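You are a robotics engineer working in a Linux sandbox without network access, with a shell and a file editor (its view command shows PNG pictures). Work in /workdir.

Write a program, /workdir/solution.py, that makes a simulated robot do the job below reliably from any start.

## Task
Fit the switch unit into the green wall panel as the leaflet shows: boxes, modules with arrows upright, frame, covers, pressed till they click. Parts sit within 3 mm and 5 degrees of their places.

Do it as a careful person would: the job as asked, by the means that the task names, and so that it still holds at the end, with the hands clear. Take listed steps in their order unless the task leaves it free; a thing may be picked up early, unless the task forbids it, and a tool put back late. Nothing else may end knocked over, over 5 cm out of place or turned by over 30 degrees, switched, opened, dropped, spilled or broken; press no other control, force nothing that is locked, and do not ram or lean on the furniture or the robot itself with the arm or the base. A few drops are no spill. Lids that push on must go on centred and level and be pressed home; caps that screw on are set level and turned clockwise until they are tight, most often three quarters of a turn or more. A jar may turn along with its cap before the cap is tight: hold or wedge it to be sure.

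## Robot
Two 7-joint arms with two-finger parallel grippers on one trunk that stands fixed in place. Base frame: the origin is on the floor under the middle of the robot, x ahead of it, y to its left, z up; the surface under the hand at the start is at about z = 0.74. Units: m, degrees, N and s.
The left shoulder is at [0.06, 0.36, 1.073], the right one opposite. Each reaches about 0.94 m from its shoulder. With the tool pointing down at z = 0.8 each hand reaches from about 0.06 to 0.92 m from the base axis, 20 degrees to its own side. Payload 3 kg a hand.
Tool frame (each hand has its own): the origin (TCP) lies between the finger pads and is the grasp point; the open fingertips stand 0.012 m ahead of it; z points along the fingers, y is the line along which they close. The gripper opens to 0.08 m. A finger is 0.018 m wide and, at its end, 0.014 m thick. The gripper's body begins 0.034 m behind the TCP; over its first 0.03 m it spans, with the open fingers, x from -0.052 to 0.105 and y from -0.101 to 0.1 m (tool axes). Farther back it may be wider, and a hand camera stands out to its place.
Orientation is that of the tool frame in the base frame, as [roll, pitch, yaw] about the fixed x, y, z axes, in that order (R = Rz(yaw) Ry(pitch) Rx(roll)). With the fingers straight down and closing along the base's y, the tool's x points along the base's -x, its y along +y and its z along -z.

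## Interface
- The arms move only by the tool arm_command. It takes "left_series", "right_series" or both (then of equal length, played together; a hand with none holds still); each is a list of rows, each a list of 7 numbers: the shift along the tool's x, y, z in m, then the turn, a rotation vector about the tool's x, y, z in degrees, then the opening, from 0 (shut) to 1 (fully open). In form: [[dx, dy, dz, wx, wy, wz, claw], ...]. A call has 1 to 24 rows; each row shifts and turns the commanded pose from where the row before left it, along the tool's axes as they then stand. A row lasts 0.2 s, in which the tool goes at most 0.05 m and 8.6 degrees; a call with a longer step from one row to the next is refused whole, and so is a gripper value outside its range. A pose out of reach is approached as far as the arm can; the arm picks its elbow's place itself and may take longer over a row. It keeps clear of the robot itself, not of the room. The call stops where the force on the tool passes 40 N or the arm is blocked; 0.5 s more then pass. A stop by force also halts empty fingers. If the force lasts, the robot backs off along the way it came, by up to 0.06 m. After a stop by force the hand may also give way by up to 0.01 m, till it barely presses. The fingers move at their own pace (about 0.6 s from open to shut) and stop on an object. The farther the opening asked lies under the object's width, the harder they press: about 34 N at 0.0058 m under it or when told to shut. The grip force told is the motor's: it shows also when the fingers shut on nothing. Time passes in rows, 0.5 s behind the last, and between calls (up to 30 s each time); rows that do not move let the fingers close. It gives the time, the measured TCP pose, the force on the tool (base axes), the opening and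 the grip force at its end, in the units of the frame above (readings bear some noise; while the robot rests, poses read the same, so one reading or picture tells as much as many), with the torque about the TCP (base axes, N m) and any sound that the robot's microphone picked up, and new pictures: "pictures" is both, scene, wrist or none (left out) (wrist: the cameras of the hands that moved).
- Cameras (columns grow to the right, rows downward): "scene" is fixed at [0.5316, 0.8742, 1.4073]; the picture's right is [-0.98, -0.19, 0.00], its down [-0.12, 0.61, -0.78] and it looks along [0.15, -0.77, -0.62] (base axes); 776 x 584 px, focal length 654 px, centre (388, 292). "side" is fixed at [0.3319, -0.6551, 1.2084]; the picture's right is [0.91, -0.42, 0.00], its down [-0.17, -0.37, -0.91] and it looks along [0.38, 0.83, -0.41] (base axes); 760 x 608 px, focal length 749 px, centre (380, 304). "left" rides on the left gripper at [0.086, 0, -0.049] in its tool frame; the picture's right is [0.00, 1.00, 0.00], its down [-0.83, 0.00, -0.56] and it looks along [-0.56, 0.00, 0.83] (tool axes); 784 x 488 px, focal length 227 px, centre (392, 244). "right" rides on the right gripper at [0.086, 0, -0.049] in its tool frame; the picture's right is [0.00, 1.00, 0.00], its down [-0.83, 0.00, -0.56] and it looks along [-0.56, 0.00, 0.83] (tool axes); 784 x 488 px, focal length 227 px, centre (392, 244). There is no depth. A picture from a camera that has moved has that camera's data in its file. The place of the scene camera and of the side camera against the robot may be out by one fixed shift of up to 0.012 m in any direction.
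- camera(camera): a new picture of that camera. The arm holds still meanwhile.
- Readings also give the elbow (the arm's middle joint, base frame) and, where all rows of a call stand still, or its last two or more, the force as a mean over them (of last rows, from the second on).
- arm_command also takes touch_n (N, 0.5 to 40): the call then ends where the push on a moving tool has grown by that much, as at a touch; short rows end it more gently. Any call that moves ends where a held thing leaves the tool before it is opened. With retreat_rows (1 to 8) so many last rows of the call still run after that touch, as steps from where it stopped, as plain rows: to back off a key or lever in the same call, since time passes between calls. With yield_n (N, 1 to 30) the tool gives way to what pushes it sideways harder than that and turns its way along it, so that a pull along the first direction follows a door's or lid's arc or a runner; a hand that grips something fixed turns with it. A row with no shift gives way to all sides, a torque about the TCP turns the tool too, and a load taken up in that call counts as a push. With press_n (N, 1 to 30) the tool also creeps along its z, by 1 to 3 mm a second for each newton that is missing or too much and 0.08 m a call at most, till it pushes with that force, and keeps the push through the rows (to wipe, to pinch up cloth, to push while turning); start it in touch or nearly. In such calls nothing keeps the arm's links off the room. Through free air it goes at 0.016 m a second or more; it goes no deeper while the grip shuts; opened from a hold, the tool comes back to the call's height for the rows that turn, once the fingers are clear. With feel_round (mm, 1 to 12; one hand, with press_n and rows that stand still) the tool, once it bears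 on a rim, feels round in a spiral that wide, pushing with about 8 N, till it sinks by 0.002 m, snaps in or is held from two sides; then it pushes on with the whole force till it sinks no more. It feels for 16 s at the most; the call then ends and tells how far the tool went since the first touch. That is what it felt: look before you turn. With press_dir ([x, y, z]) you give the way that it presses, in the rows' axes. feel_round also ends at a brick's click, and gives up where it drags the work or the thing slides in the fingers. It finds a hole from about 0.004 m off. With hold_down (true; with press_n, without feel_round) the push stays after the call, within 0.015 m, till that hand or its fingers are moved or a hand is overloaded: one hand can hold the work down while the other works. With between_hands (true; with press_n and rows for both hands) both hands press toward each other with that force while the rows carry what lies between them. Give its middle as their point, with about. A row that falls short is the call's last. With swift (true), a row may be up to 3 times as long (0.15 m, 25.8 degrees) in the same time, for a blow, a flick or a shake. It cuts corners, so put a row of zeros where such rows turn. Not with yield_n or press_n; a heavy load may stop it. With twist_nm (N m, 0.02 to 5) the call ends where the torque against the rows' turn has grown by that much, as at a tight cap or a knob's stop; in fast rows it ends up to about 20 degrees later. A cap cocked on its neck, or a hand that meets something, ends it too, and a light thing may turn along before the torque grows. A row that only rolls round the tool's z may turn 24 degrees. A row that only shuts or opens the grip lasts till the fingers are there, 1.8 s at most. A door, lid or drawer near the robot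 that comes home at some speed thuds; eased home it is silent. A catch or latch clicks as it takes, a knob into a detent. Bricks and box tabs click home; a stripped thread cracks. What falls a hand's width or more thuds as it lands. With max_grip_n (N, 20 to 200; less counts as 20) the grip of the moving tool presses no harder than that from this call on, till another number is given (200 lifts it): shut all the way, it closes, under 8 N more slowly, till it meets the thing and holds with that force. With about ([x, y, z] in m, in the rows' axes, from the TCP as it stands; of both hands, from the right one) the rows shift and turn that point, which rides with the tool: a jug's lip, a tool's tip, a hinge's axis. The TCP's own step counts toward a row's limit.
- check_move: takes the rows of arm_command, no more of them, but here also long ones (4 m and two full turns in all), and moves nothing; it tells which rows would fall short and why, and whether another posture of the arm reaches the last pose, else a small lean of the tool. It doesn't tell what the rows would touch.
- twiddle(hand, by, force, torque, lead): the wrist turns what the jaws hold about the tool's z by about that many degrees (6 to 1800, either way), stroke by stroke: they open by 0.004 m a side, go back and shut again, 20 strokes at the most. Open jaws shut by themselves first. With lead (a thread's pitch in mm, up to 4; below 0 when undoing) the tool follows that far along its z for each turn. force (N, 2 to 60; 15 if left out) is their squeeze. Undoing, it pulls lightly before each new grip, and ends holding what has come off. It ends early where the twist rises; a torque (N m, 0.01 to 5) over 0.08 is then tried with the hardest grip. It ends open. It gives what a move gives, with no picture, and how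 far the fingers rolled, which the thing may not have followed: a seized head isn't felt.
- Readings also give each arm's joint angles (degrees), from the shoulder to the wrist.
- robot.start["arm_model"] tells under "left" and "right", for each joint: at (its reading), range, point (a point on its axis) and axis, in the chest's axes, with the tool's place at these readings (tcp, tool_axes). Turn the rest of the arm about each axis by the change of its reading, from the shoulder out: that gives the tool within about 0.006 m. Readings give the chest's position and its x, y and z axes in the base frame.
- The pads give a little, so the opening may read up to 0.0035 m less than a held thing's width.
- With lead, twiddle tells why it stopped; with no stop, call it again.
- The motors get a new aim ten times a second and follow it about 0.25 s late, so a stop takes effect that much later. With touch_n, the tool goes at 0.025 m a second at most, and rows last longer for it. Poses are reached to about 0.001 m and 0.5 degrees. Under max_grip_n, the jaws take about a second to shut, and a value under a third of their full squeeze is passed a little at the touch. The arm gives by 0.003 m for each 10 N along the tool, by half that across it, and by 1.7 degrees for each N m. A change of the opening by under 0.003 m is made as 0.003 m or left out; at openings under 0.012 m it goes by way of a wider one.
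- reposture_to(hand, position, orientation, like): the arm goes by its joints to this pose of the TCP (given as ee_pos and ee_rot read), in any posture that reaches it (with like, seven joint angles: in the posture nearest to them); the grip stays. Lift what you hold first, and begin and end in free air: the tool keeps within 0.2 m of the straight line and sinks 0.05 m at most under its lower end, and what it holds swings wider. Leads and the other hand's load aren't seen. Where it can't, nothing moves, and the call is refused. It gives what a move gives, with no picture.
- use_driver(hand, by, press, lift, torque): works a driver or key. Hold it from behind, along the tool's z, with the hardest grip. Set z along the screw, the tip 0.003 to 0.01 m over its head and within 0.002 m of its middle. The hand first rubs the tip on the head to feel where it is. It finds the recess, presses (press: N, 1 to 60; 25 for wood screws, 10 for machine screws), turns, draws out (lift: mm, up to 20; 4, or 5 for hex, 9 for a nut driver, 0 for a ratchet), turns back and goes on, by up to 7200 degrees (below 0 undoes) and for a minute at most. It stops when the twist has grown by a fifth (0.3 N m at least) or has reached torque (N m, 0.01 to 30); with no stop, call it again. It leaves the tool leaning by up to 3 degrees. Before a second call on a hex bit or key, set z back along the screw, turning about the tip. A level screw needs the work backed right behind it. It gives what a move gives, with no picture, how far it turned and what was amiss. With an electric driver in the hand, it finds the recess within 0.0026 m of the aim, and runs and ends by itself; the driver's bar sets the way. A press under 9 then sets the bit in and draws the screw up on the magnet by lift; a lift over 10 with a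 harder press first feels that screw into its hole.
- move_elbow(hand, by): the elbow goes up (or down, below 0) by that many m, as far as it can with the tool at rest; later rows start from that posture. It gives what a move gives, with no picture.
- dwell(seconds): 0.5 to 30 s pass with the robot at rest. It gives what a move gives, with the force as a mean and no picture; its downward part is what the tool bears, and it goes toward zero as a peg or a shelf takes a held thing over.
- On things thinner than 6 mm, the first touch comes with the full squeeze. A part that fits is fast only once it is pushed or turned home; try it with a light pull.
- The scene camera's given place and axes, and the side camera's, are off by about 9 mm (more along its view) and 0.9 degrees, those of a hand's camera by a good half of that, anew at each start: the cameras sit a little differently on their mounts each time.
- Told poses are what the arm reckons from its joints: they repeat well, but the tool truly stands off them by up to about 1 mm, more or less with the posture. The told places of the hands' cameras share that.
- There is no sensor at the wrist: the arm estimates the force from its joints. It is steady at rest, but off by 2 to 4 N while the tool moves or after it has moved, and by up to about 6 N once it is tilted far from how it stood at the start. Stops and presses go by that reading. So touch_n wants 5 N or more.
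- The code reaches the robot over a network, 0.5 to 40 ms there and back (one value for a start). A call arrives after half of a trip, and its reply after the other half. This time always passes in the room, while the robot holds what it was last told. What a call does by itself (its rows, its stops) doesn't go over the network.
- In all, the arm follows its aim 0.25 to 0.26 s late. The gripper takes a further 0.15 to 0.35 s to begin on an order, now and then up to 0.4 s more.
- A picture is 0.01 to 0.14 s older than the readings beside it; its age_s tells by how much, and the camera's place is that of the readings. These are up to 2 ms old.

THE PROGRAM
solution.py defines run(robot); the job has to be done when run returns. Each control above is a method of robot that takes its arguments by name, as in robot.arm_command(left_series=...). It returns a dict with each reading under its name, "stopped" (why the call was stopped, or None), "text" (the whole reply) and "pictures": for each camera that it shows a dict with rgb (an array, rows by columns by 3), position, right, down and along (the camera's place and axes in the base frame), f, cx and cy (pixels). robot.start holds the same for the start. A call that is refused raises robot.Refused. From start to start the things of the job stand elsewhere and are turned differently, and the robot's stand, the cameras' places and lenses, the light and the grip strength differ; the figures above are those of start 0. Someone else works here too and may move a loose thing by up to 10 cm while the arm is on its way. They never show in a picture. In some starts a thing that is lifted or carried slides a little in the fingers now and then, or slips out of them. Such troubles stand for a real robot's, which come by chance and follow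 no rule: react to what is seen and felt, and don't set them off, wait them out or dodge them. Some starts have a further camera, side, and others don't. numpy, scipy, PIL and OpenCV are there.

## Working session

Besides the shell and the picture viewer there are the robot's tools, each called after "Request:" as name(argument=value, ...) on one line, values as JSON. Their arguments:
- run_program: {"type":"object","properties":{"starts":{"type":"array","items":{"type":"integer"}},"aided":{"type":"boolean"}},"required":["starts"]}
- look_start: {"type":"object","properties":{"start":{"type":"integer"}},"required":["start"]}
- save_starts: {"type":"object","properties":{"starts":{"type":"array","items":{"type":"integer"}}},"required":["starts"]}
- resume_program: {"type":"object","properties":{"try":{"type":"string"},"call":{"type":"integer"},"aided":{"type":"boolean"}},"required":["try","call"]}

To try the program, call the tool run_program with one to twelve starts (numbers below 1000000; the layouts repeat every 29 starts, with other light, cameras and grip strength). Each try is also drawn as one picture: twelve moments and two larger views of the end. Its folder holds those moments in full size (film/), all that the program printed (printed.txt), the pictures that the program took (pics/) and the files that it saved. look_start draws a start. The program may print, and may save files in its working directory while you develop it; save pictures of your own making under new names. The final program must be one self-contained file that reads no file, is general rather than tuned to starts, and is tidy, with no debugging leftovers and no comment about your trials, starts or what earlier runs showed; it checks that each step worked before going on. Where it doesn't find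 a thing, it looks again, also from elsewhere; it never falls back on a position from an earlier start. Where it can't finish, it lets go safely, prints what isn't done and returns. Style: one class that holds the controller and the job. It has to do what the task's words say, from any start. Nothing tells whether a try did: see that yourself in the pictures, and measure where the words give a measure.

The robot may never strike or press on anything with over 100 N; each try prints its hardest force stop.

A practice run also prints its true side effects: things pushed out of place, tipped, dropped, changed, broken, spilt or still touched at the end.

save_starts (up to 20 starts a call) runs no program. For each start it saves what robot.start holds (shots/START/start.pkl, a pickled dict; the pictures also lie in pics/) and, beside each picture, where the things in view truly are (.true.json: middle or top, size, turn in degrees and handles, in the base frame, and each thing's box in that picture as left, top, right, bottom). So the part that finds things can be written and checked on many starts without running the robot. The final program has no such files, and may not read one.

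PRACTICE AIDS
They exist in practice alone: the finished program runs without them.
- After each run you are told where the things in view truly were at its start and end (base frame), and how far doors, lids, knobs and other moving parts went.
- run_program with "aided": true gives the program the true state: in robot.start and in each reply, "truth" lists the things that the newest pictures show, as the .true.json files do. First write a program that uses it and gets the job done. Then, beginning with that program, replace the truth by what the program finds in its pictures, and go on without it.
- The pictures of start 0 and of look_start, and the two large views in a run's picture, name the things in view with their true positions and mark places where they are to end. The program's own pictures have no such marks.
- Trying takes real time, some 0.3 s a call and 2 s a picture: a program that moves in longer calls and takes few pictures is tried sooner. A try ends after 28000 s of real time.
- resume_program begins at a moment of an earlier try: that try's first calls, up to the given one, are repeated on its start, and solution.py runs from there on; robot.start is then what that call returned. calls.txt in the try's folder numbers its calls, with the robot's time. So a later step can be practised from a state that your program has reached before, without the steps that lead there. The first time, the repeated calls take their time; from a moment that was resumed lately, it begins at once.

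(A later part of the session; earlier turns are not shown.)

```bash
cd /workdir; wc -l src/*.py; sed -n 120,400p runs/010_start2/trace.txt | cut -c1-220
```

```text
  254 src/1_head.py
  130 src/2_motion.py
  260 src/3_vision.py
  146 src/4_survey.py
  108 src/5_plan.py
  185 src/6_job.py
   88 src/7_run.py
 1171 total
[189 352s]    held m0.79 in tool -0.36 0.00 2.82 | on panel -0.27 -70.40 31.59 -0.26 0.14 0.08 | panel m0.56 600.10 -0.13 816.93 0.12 -0.56 0.20
      call 191 t 354.3 | stopped in row 3 (left hand): the force on the tool changed by as much as was asked; the commanded pose now li []
[191 354s]    feel miss 1.5 0.32 -0.11 1.48 F [-0.6 -1.3  0.5]
[193 357s]   seat socket cover ('-0.00 -0.08 1.92 0.09 0.42 -0.00', 0.86)
      call 196 t 361.6 | stopped in row 5 (left hand): the force on the tool changed by as much as was asked; the commanded pose now li []
[196 362s]    feel miss 7.7 0.01 -0.27 7.70 F [-0.3  0.1 -0.4]
      call 201 t 365.2 |  ['heard: snap']
[201 365s]    push True F [-8.7  6.3 20.5] z 846.9
[202 367s]   seat socket cover ('-0.19 0.11 0.52 0.28 0.44 -0.08', 0.85)
[202 367s] PLAN rocker cover 71.0 left (270, 0) lean 0 cost 2 gape 70 
[204 372s]  confirm False rocker cover 0.00 772.18 321.39 767.05 yaw -25.3 tilt 2.0
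[208 384s] survey ('left', ['cover'], 0, 250) ['knob cover 0.77 717,-322,763 y-0 t1', 'rocker cover 0.74 772,321,767 y-25 t2']
[208 384s] PLAN rocker cover 71.0 left (0, 0) lean 0 cost 2 gape 70 
[211 398s]  confirm True rocker cover 0.95 772.39 321.91 764.26 yaw -25.5 tilt 0.3
[213 401s]    feel miss 1.1 0.60 0.88 -0.36 F [-0.9 -0.6  0.2]
[215 403s]  fetched op 54.199999999999996
[216 406s]    held m0.67 in tool 2.11 -0.41 0.42 | on panel -2.71 70.60 46.02 0.04 -4.70 -0.67 | panel m0.51 599.89 -0.58 817.10 -0.21 0.20 0.21
[217 408s]    held m0.77 in tool 2.26 -0.07 -0.20 | on panel -0.03 71.33 32.50 -0.28 -1.58 0.70 | panel m0.53 599.78 -0.37 817.28 -0.40 0.34 0.06
[218 409s]    held m0.82 in tool 2.31 -0.16 -0.38 | on panel 0.41 71.05 31.41 0.03 0.12 -0.46 | panel m0.53 600.01 -0.30 817.52 -0.33 -0.35 0.14
      call 220 t 410.9 | stopped in row 2 (left hand): the force on the tool changed by as much as was asked; the commanded pose now li []
[220 411s]    feel miss 4.8 0.16 -0.13 4.79 F [-0.4  0.2  0.3]
[221 412s]    held m0.71 in tool 2.43 -0.46 -0.16 | on panel -0.23 70.78 43.90 -0.14 0.20 -0.76 | panel m0.52 599.86 -0.56 817.25 -0.28 0.66 0.44
[222 414s]    held m0.66 in tool 2.50 -0.03 -0.34 | on panel -0.23 71.04 32.02 -0.87 0.15 0.54 | panel m0.55 600.03 -0.21 817.51 -0.34 -0.24 0.18
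[223 414s]    held m0.67 in tool 2.71 -0.16 -0.73 | on panel -0.20 71.42 32.43 0.15 -1.40 -0.27 | panel m0.53 600.05 -0.31 817.45 -0.32 -0.18 0.14
[224 416s]    held m0.69 in tool 2.67 -0.20 -0.75 | on panel 0.16 70.59 31.86 0.41 -0.20 -0.16 | panel m0.52 600.10 -0.34 817.74 -0.35 -0.23 0.16
      call 226 t 417.3 | stopped in row 2 (left hand): the force on the tool changed by as much as was asked; the commanded pose now li []
[226 417s]    feel miss 5.2 -1.06 0.54 5.06 F [-0.6  0.5 -0.2]
[227 418s]    held m0.68 in tool 2.90 -0.27 -1.18 | on panel 0.05 70.37 44.52 -0.86 -1.68 0.19 | panel m0.51 599.97 -0.53 817.47 -0.31 0.43 0.24
[228 420s]    held m0.73 in tool 2.34 -0.20 -0.37 | on panel 0.50 71.19 31.11 0.93 2.11 0.01 | panel m0.55 600.00 -0.52 817.61 -0.33 -0.16 0.22
[229 421s]    held m0.73 in tool 2.28 -0.12 -0.17 | on panel 0.09 71.30 31.86 0.25 0.36 0.18 | panel m0.51 600.00 -0.33 817.44 -0.31 -0.09 0.15
      call 231 t 423.0 | stopped in row 2 (left hand): the force on the tool changed by as much as was asked; the commanded pose now li []
[231 423s]    feel miss 4.5 0.57 -0.54 4.46 F [ 0.4 -0.8 -0.3]
[232 424s]    held m0.65 in tool 2.76 -0.52 -0.69 | on panel -0.18 71.13 44.28 0.09 -1.37 -0.45 | panel m0.52 599.55 -0.31 817.48 -0.31 0.69 0.62
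Trying again: the panel is not where it was.
      call 236 t 431.7 | stopped in row 10 (left hand): the force on the tool changed by as much as was asked; the commanded pose now l []
[236 432s]    feel miss 12.4 0.77 -0.07 12.38 F [-0.3 -0.8  1. ]
[240 438s]   seat rocker cover ('-0.61 -0.50 -0.53 0.18 1.00 -0.34', 0.74)
[240 438s]   seat rocker cover ('-0.65 -0.49 -0.55 0.15 0.97 -0.32', 0.74)
      call 243 t 443.5 | stopped in row 4 (left hand): the force on the tool changed by as much as was asked; the commanded pose now li []
[243 444s]    feel miss 3.9 -0.12 -0.30 3.86 F [-1.   1.7  0. ]
[252 450s]    push False F [-14.2   9.2  34.9] z 843.1
[253 452s]   seat rocker cover ('-1.77 -0.46 -2.56 -0.45 2.95 -0.61', 0.59)
      call 255 t 454.4 | stopped in row 4 (left hand): the force on the tool changed by as much as was asked; the commanded pose now li []
[255 454s]    feel miss 6.5 -0.39 -0.45 6.46 F [-1.1  1.4 -0.1]
[264 461s]    push False F [-13.5   7.   34.1] z 842.9
[265 463s]   seat rocker cover ('0.15 0.37 -2.48 0.87 -0.07 0.01', 0.58)
      call 267 t 465.7 | stopped in row 4 (left hand): the force on the tool changed by as much as was asked; the commanded pose now li []
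[267 466s]    feel miss 6.1 0.64 -0.08 6.09 F [ 1.1 -0.1 -1. ]
[277 473s]    push False F [-10.9   8.1  35.4] z 843.1
[278 475s]   seat rocker cover ('0.56 0.42 -2.63 -0.06 -0.19 0.19', 0.51)
Not confirmed: the rocker cover is in its seat, but it did not click or lie flat.
[278 475s] PLAN knob cover 0.0 right (90, 0) lean 0 cost 3 gape 70 
[281 484s]  confirm True knob cover 0.76 718.50 -322.56 763.57 yaw -0.3 tilt 1.3
[283 486s]    feel miss 0.6 -0.20 0.31 0.43 F [-0.1  0.3  0.5]
[285 489s]  fetched op 54.4
[286 492s]    held m0.79 in tool -0.07 -0.49 2.97 | on panel 0.83 0.06 45.02 -1.32 0.21 0.73 | panel m0.61 600.27 -0.81 815.62 -0.40 0.23 -0.26
Trying again: the panel is not where it was.
      call 290 t 499.3 | stopped in row 7 (right hand): the force on the tool changed by as much as was asked; the commanded pose now l []
[290 499s]    feel miss 23.0 0.24 0.97 22.99 F [-0.6  0.6  0. ]
[294 506s]   seat knob cover ('-1.78 0.78 -0.02 -0.29 0.33 -0.04', 0.8)
[294 506s]   seat knob cover ('-1.77 0.78 0.00 -0.29 0.34 -0.04', 0.8)
[297 511s]    feel miss 0.4 0.04 0.25 0.24 F [0.7 1.3 1.6]
[306 517s]    push False F [-8.8 -7.3 34.3] z 842.4
[307 519s]   seat knob cover None
Trying again: the knob cover is not in its seat.
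[311 525s]   seat knob cover None
[311 525s] PLAN knob cover 0.0 right (180, 0) lean 0 cost 1 gape 70 
[313 535s]  confirm False knob cover 0.00 410.27 -0.81 752.00 yaw -45.3 tilt 0.5
[313 535s] PLAN knob cover 0.0 right (90, 0) lean 0 cost 2 gape 70 
[314 537s]  confirm True knob cover 0.91 411.34 0.82 767.08 yaw 44.6 tilt 3.8
[316 540s]    feel miss 0.4 -0.36 0.04 0.13 F [-0.2  2.1  0. ]
[318 542s]  fetched op 54.199999999999996
[319 545s]    held m0.76 in tool 0.70 -0.42 2.43 | on panel -0.43 -1.00 43.40 -0.65 -0.71 -0.38 | panel m0.61 600.20 -0.84 815.77 -0.32 0.07 -0.23
Trying again: the panel is not where it was.
      call 323 t 551.8 | stopped in row 8 (right hand): the force on the tool changed by as much as was asked; the commanded pose now l []
[323 552s]    feel miss 22.7 -0.38 0.90 22.63 F [-0.8  0.   0.7]
[327 559s]   seat knob cover ('-1.74 0.83 -0.17 -0.14 0.16 -0.24', 0.79)
[327 559s]   seat knob cover ('-1.74 0.82 -0.17 -0.12 0.15 -0.24', 0.79)
[330 564s]    feel miss 0.7 -0.62 0.15 -0.31 F [-0.8  0.5 -1.1]
[339 570s]    push False F [-9.8 -8.8 33.5] z 842.3
Trying again: the panel is not where it was.
[344 578s]   seat knob cover ('-2.01 0.68 -0.30 -0.20 0.00 0.05', 0.77)
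[344 578s]   seat knob cover ('-1.98 0.80 -0.28 -0.29 -0.06 0.03', 0.77)
[347 584s]    feel miss 0.2 0.17 -0.01 0.17 F [-1.4  1.3  0. ]
[357 592s]    push False F [-10.5  -8.1  35. ] z 842.4
[358 593s]   seat knob cover ('0.07 -0.95 -2.58 0.86 2.38 0.10', 0.63)
[360 596s]    feel miss 0.8 0.01 -0.16 0.81 F [0.4 2.6 0. ]
[369 603s]    push False F [-9.4 -6.7 34.2] z 842.4
[370 604s]   seat knob cover ('-0.49 -0.89 -2.64 0.47 1.68 0.11', 0.65)
      call 372 t 607.4 | stopped in row 4 (right hand): the force on the tool changed by as much as was asked; the commanded pose now l []
[372 607s]    feel miss 1.1 -0.46 -0.58 0.78 F [-1.1  1.4  0.6]
[381 614s]    push False F [-11.6  -8.2  35.2] z 842.4
[382 616s]   seat knob cover ('-0.39 -0.81 -2.66 0.59 1.93 0.10', 0.64)
Not confirmed: the knob cover is in its seat, but it did not click or lie flat.
```

```bash
cd /workdir; cat src/1_head.py src/2_motion.py
```

```text
"""Fit the switch unit into the wall panel: boxes, modules, frame, covers.

Lengths are in millimetres and angles in degrees; poses are 4 x 4 matrices.
In a part's own frame x points up the wall (along a module's arrow) and z out of it.
"""
from collections import Counter
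from itertools import product
from types import SimpleNamespace as Record

import cv2
import numpy as np
from numpy.linalg import inv, norm
from scipy.spatial.transform import Rotation


# ---------------------------------------------------------------- geometry

def shift(x=0.0, y=0.0, z=0.0):
    pose = np.eye(4)
    pose[:3, 3] = x, y, z
    return pose


def turn(x=0.0, y=0.0, z=0.0):
    """The pose that turns by a rotation vector."""
    pose = np.eye(4)
    pose[:3, :3] = cv2.Rodrigues(np.radians([float(x), float(y), float(z)]))[0]
    return pose


def twist(vector):
    return shift(*vector[:3]) @ turn(*vector[3:6])


def untwist(pose):
    return np.r_[pose[:3, 3], Rotation.from_matrix(pose[:3, :3]).as_rotvec(degrees=True)]


def apply(pose, points):
    """Points (n, 3) under one pose, or under each of a stack of poses."""
    return points @ np.swapaxes(pose[..., :3, :3], -1, -2) + pose[..., None, :3, 3]


def angle(a, b):
    return np.degrees(np.arccos(np.clip(a @ b / norm(a) / norm(b), -1, 1)))


def wrap(degrees):
    return (degrees + 180) % 360 - 180


def heading(pose):
    """How far a part or a hand is turned about the vertical."""
    return np.degrees(np.arctan2(-pose[0, 1], pose[1, 1]))


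def level(pose):
    return shift(*pose[:3, 3]) @ turn(z=heading(pose))


def grid(xs, ys, zs):
    return np.array(list(product(xs, ys, zs)), float)


def outline(corners, z, step=4.5):
    """Samples (point, tangent) along the sides of a level polygon."""
    corners, rows = np.array(corners, float), []
    for a, b in zip(corners, np.roll(corners, -1, axis=0)):
        count = max(1, round(norm(b - a) / step))
        rows += [[*(a + (b - a) * (i + 1) / (count + 1)), z, *(b - a) / norm(b - a), 0] for i in range(count)]
    return np.array(rows)


def rectangle(a, b, z, x=0.0, y=0.0, step=4.5):
    return outline([(x + a, y + b), (x - a, y + b), (x - a, y - b), (x + a, y - b)], z, step)


def circle(radius, z, x=0.0, y=0.0):
    t = np.linspace(0, 2 * np.pi, max(8, round(radius * 1.5)), endpoint=False)
    return np.c_[x + radius * np.cos(t), y + radius * np.sin(t), 0 * t + z, -np.sin(t), np.cos(t), 0 * t]


def cuboid(low, high):
    """A convex solid is a table of faces: outward normal, distance from the origin."""
    return np.r_[np.c_[np.eye(3), high], np.c_[-np.eye(3), -np.array(low, float)]]


def prism(bottom, z0, top, z1, sides=4):
    """A regular upright solid, given by the distance of its sides from the axis at both ends."""
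    t, slope = np.linspace(0, 2 * np.pi, sides, endpoint=False), (bottom - top) / (z1 - z0)
    faces = np.c_[np.cos(t), np.sin(t), 0 * t + slope, 0 * t + bottom + slope * z0] / np.hypot(1, slope)
    return np.r_[faces, [[0, 0, 1, z1], [0, 0, -1, -z0]]]


def move_edges(pose, edges):
    return np.c_[apply(pose, edges[:, :3]), edges[:, 3:] @ pose[:3, :3].T]


def move_solids(pose, solids):
    normals = [solid[:, :3] @ pose[:3, :3].T for solid in solids]
    return [np.c_[n, solid[:, 3] + n @ pose[:3, 3]] for n, solid in zip(normals, solids)]


def hidden(points, eye, solids):
    """Which points have one of the solids between them and the eye."""
    covered = np.zeros(len(points), bool)
    for solid in solids:
        rate = (eye - points) @ solid[:, :3].T + 1e-9
        cut = (solid[:, 3] - 0.15 - points @ solid[:, :3].T) / rate
        covered |= np.where(rate < 0, cut, 0).max(1).clip(0) < np.where(rate > 0, cut, 1).min(1)
    return covered


def gaps(points, solids):
    """For each point a lower bound of its distance from the solids; negative inside one."""
    faces, starts = np.vstack(solids), np.cumsum([0] + [len(solid) for solid in solids[:-1]])
    return np.maximum.reduceat(points.reshape(-1, 3) @ faces[:, :3].T - faces[:, 3], starts, axis=1).min(1)


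def clearance(points, solids):
    return gaps(points, solids).min() if len(solids) else np.inf


# ---------------------------------------------------------------- the kit

PITCH = 71.0        # between the panel's holes
HOLES = (PITCH, 0.0, -PITCH)


def shape(edges, solids, **facts):
    """What a camera sees of a part (edges), what fills space (solids), and how it is handled.

    half, low, high: its extent;  seat: its origin's height over the panel when it is home;
    width, tip: the gap between the fingers and the height of their tips when it is held;
    gapes: the openings to come with and to let go with;  landing: the height over the panel of what the tips meet;
    turns: the turns about z that leave it the same;  entry: how far over its seat it first meets the unit.
    """
    xs, ys = (np.linspace(-half - 8, half + 8, min(int(half / 3.5) + 4, 36)) for half in facts["half"])
    return Record(edges=np.vstack(edges), solids=solids, field=grid(xs, ys, [0]), **facts)


def module_shape(*prints):
    slots = [rectangle(1.5, 4.5, 0, x=s * 29.8) for s in (1, -1)] + [rectangle(4.5, 1.5, 0, y=s * 29.8) for s in (1, -1)]
    edges = [rectangle(35.2, 35.2, 0), rectangle(21.2, 21.2, 0), rectangle(21.2, 21.2, 9), *slots]
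    if prints:
        edges += [rectangle(19, 19, 12), outline([(17.7, 0), (11.9, 4.6), (11.9, -4.6)], 12, 3), *prints]
    solids = [prism(35.2, -1.5, 35.2, 0), prism(21.2, 0, 21.2, 9), prism(21.2, 9, 19, 12), prism(27, -28, 27, -1.5, 8)]
    return shape(edges, solids, family="module", half=(35.2, 35.2), low=-28, high=12, seat=3.0,
                 width=42.4, tip=1.0, gapes=(62, 50), landing=0, turns=(0,), entry=27)


def cover_shape(edges, solids, high, turns):
    return shape([rectangle(27.5, 27.5, 0, step=3.5), rectangle(27.5, 27.5, -12, step=6), *edges],
                 [prism(27.5, -12, 27.5, 0), *solids], family="cover", half=(27.5, 27.5), low=-12, high=high,
                 seat=17.0, width=55.0, tip=-9.5, gapes=(70, 62), landing=12, turns=turns, entry=11)


def rocker_shape():
    key = shift(z=4.1) @ turn(y=-3.5)
    return cover_shape([move_edges(key, rectangle(24, 24, 0, step=6)), move_edges(key, rectangle(1.5, 6, 0, x=-16.8, step=3))],
                       move_solids(key, [prism(24, -6, 24, 0)]), 5.5, (0,))


def frame_shape():
    edges, solids = [rectangle(40.1, 111.1, 0), rectangle(40.1, 111.1, -9, step=9)], []
    for y in HOLES:
        edges += [rectangle(28.4, 28.4, 0, y=y, step=6), rectangle(22.1, 22.1, -7, y=y, step=6)]
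    for half, top in ((28.4, 0), (22.1, -7)):
        solids += [cuboid((half, -111.1, -9), (40.1, 111.1, top)), cuboid((-40.1, -111.1, -9), (-half, 111.1, top))]
        bars = [(-111.1, -PITCH - half), (half - PITCH, -half), (half, PITCH - half), (PITCH + half, 111.1)]
        solids += [cuboid((-40.1, a, -9), (40.1, b, top)) for a, b in bars]
    return shape(edges, solids, family="frame", half=(40.1, 111.1), low=-9, high=0, seat=12.0,
                 width=14.2, tip=-6.0, gapes=(26, 24), landing=15, turns=(0, 180), entry=12)


def leaflet_shape():
    """A sheet that leans back on its stand; the origin is on the table under its middle."""
    sheet = shape([rectangle(148.5, 210, 0, step=10)], [cuboid((-149, -210, -120), (149, 210, 0))], half=(148.5, 210))
    pose = shift(z=133) @ turn(y=-63)
    return Record(edges=move_edges(pose, sheet.edges), solids=move_solids(pose, sheet.solids),
                  field=apply(pose, sheet.field), family="leaflet")


SHAPES = {
    "panel": shape([rectangle(60, 150, 0)] + [circle(34.2, 0, y=y) for y in HOLES]
                   + [circle(3.75, 0, x, y) for x in (40.1, -40.1) for y in (133.4, -133.4)],
                   [cuboid((-60, -150, -64), (60, 150, 0))], family="panel", half=(60, 150), low=-64, high=0),
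    "leaflet": leaflet_shape(),
    "box": shape([circle(35.25, 0), circle(31.3, 0)],
                 [prism(35.1, -1.5, 35.1, 0, 24), prism(33.2, -47, 33.2, -1.5, 24)], family="box", half=(35.3, 35.3),
                 low=-47, high=0, seat=1.5, width=66.6, tip=-23.0, gapes=(80, 80), landing=1.5,
                 turns=tuple(range(0, 360, 30)), entry=46),
    "module": module_shape(),
    "switch module": module_shape(rectangle(8.3, 7.4, 12, x=1.0)),
    "dimmer module": module_shape(circle(7.4, 12, x=1.1), circle(2.95, 12, x=1.1)),
    "socket module": module_shape(circle(2.2, 12, y=9.6), circle(2.2, 12, y=-9.6)),
    "frame": frame_shape(),
    "cover": cover_shape([], [], 0, (0,)),
    "rocker cover": rocker_shape(),
    "knob cover": cover_shape([circle(16.4, 11.8)], [prism(16.3, 0, 16.3, 11.8, 24)], 12, (0, 90, 180, 270)),
    "socket cover": cover_shape([circle(23.5, 6.6), circle(19.3, 6.6), circle(2.55, 0.5, y=9.5), circle(2.55, 0.5, y=-9.5)],
                                [prism(23.4, 0, 23.4, 0.5, 24)], 7, (0, 180)),
}

# The leaflet's steps: each part with the place of its hole along the panel.
STEPS = [("box", 0.0), ("box", PITCH), ("box", -PITCH),
         ("dimmer module", 0.0), ("switch module", PITCH), ("socket module", -PITCH),
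         ("frame", 0.0),
         ("socket cover", -PITCH), ("rocker cover", PITCH), ("knob cover", 0.0)]


# ---------------------------------------------------------------- the robot

HANDS = ("left", "right")
OTHER = {"left": "right", "right": "left"}
SIDE = {"left": 1.0, "right": -1.0}
TABLE = 740.0
UP = np.array([0.0, 0.0, 1.0])
DOWN = turn(y=180)                                            # fingers down, closing along y
CAMERA = shift(86, 0, -49) @ turn(y=-34.2) @ turn(z=90)       # a hand's camera as drawn, in the tool's frame
FINGERTIP = 12.0
WRIST = (207.0, 88.0)       # from the TCP to the wrist's middle: back along the tool, then across it
ARM = 719.0                 # the longest stretch from the shoulder to the wrist
ROLL = (-209.0, 119.0)      # range of the last joint
BODY = np.vstack([grid(np.linspace(-32, 32, 5), np.linspace(-102, 102, 15), [-34]),
                  grid([-34, 0, 34], [-102, -70, 70, 102], [-60, -95]),
                  grid([-52, 52], [-40, 0, 40], [-50, -95, -140, -200]),
                  grid([0], [-55, 55], [-140, -200]),
                  grid([62, 85, 108], [-24, 0, 24], [-34, -75])])

PARK = (390.0, 430.0, 1100.0)


def stance(yaw=0.0, lean=0.0):
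    """A hand that points down, turned about the vertical and leaned so that its camera rises."""
    return turn(z=yaw) @ DOWN @ turn(y=lean)


def lowest_edge(lean):
    """The middle of the fingertips' lowest edge in the frame of a leaning tool, as a pose."""
    return shift(-9 * np.sign(lean), 0, FINGERTIP)


def fingers(opening):
    rows = [grid([-9, 0, 9], side * (opening / 2 + np.array(offsets)), zs) for side in (1, -1)
            for offsets, zs in (([0, 7, 14], [12, 3]), ([2, 20], [-8]), ([2, 28], [-22]))]
    return np.vstack(rows)


# Spreads (x, y, z, then turns) that a fit allows about its first guess.
FREE = (30, 30, 30, 30, 30, 30)
LEVEL = (10, 10, 0.7, 0.2, 0.2, 5)
CELL = 3.0                  # of a picture laid flat
PRESS = 33.0                # N: the hardest push on a part that has to click


class Trouble(Exception):
    """A step did not go as it should."""


class Fitter:
    """Controls both arms and does the job."""

    def __init__(self, robot):
        self.robot, self.reply = robot, robot.start
        self.aim = {hand: self.tool(hand) for hand in HANDS}      # the commanded poses
        self.claw = {hand: 80.0 for hand in HANDS}
        self.mount = {hand: CAMERA for hand in HANDS}
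        self.parked = {hand: False for hand in HANDS}
        self.wood = {}
        self.view = self.panel = self.leaflet = self.held = None
        self.loose, self.fitted, self.bumps = [], [], []
        self.tried, self.hand, self.clicked = Counter(), "left", False

    # ------------------------------------------------------------ readings and moves

    def tool(self, hand):
        pose = shift(*1000 * np.array(self.reply[hand + "_ee_pos"]))
        pose[:3, :3] = Rotation.from_euler("xyz", self.reply[hand + "_ee_rot"], degrees=True).as_matrix()
        return pose

    def opening(self, hand):
        return 1000 * self.reply[hand + "_opening"]

    def force(self, hand):
        return np.array(self.reply[hand + "_force"])

    def shoulder(self, hand):
        offset = np.array([60, 360 * SIDE[hand], 0])
        return 1000 * np.array(self.robot.start["chest position"]) + offset

    def bearing(self, hand, pose):
        x, y = (pose[:3, 3] - self.shoulder(hand))[:2]
        return np.degrees(np.arctan2(y, x))

    def roll(self, hand, pose):
        """About where the last joint stands at a pose."""
        middle = np.mean(ROLL)
        return wrap(SIDE[hand] * (heading(pose) - self.bearing(hand, pose)) - middle) + middle

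    def slack(self, hand, pose):
        """How far a pose lies within the arm's stretch and the last joint's range."""
        wrist = pose[:3, 3] - WRIST[0] * pose[:3, 2] - self.shoulder(hand)
        along = wrist @ pose[:3, 2]
        across = norm(wrist - along * pose[:3, 2])
        roll = self.roll(hand, pose)
        return min(ARM - np.hypot(along, across - WRIST[1]), roll - ROLL[0] - 8, ROLL[1] - 8 - roll)

    def path(self, hand, start, goal, step=40.0):
        """Poses a row apart on the straight way to a goal, turning the way that the last joint allows."""
        yaws = [self.bearing(hand, pose) + SIDE[hand] * self.roll(hand, pose) for pose in (start, goal)]
        yaw = yaws[1] - yaws[0]
        tilt = untwist(inv(start) @ turn(z=-yaw) @ goal)[3:]
        way = goal[:3, 3] - start[:3, 3]
        count = int(max(norm(way) / step, (abs(yaw) + norm(tilt)) / 8)) + 1
        poses = []
        for share in np.arange(1, count + 1) / count:
            poses.append(turn(z=share * yaw) @ start @ turn(*share * tilt))
            poses[-1][:3, 3] = start[:3, 3] + share * way
        return poses

    def send(self, hand, poses, look=False, **options):
        """Run through poses; returns why the arm was stopped, or None."""
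        poses = list(poses) + [poses[-1]] * look
        while poses:
            part, poses, start = poses[:24], poses[24:], self.aim[hand]
            steps = [untwist(inv(a) @ b) for a, b in zip([start, *part], part)]
            rows = [[*(step[:3] / 1000).tolist(), *step[3:].tolist(), self.claw[hand] / 80] for step in steps]
            pictures = {"pictures": "wrist"} if look and not poses else {}
            self.reply = self.robot.arm_command(**{hand + "_series": rows}, **options, **pictures)
            self.aim[hand] = part[-1]
            heard = self.reply["text"].partition("heard")[2].split("\n")[0]
            self.clicked |= "snap" in heard or "click" in heard
            if self.reply["stopped"]:
                self.aim[hand] = self.tool(hand)
                return self.reply["stopped"]
        if look:
            self.keep_view(hand, self.reply["pictures"][hand])
        return None

    def move(self, hand, *goals, step=40.0, look=False, **options):
        """Go through free air by way of the goals."""
        poses = [self.aim[hand]]
        for goal in goals:
            if goal is goals[-1] or not np.allclose(goal, poses[-1]):
                poses += self.path(hand, poses[-1], goal, step)
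        stopped = self.send(hand, poses[1:], look, **options)
        if stopped:
            raise Trouble(f"the {hand} hand was stopped: {stopped}")
        miss = untwist(inv(self.aim[hand]) @ self.tool(hand))
        if norm(miss[:3]) > 6 or norm(miss[3:]) > 3:
            self.aim[hand] = self.tool(hand)
            raise Trouble(f"the {hand} hand fell short of its goal")
        self.aim[hand] = self.aim[hand] @ twist(miss / 2)

    def toward(self, hand, goal):
        """The command that brings the tool from where it reads to a goal close by."""
        return self.aim[hand] @ inv(self.tool(hand)) @ goal

    def feel(self, hand, goal):
        """Go slowly to a goal, or till the hand touches something; returns how far from the goal it ends."""
        self.send(hand, self.path(hand, self.aim[hand], self.toward(hand, goal), 5), touch_n=6)
        return norm(self.tool(hand)[:3, 3] - goal[:3, 3])

    def push(self, hand, limit):
        """Press down by small steps till something clicks or the force reaches the limit."""
        for _ in range(24):
            force = self.force(hand)[2]
            if self.clicked or force > limit or self.send(hand, [shift(z=-np.clip((limit - force) / 6, 1, 2.5)) @ self.aim[hand]]):
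                return

    def rise(self, hand, height, look=False):
        self.move(hand, shift(z=self.tool(hand)[2, 3] - self.aim[hand][2, 3] + height) @ self.aim[hand], step=15, look=look)

    def grip(self, hand, width):
        if width != self.claw[hand]:
            self.claw[hand] = width
            self.send(hand, [self.aim[hand]] * 2)

    def look(self, hand):
        if self.send(hand, [self.aim[hand]], look=True):
            raise Trouble(f"the {hand} hand could not hold still")
        return self.view
```

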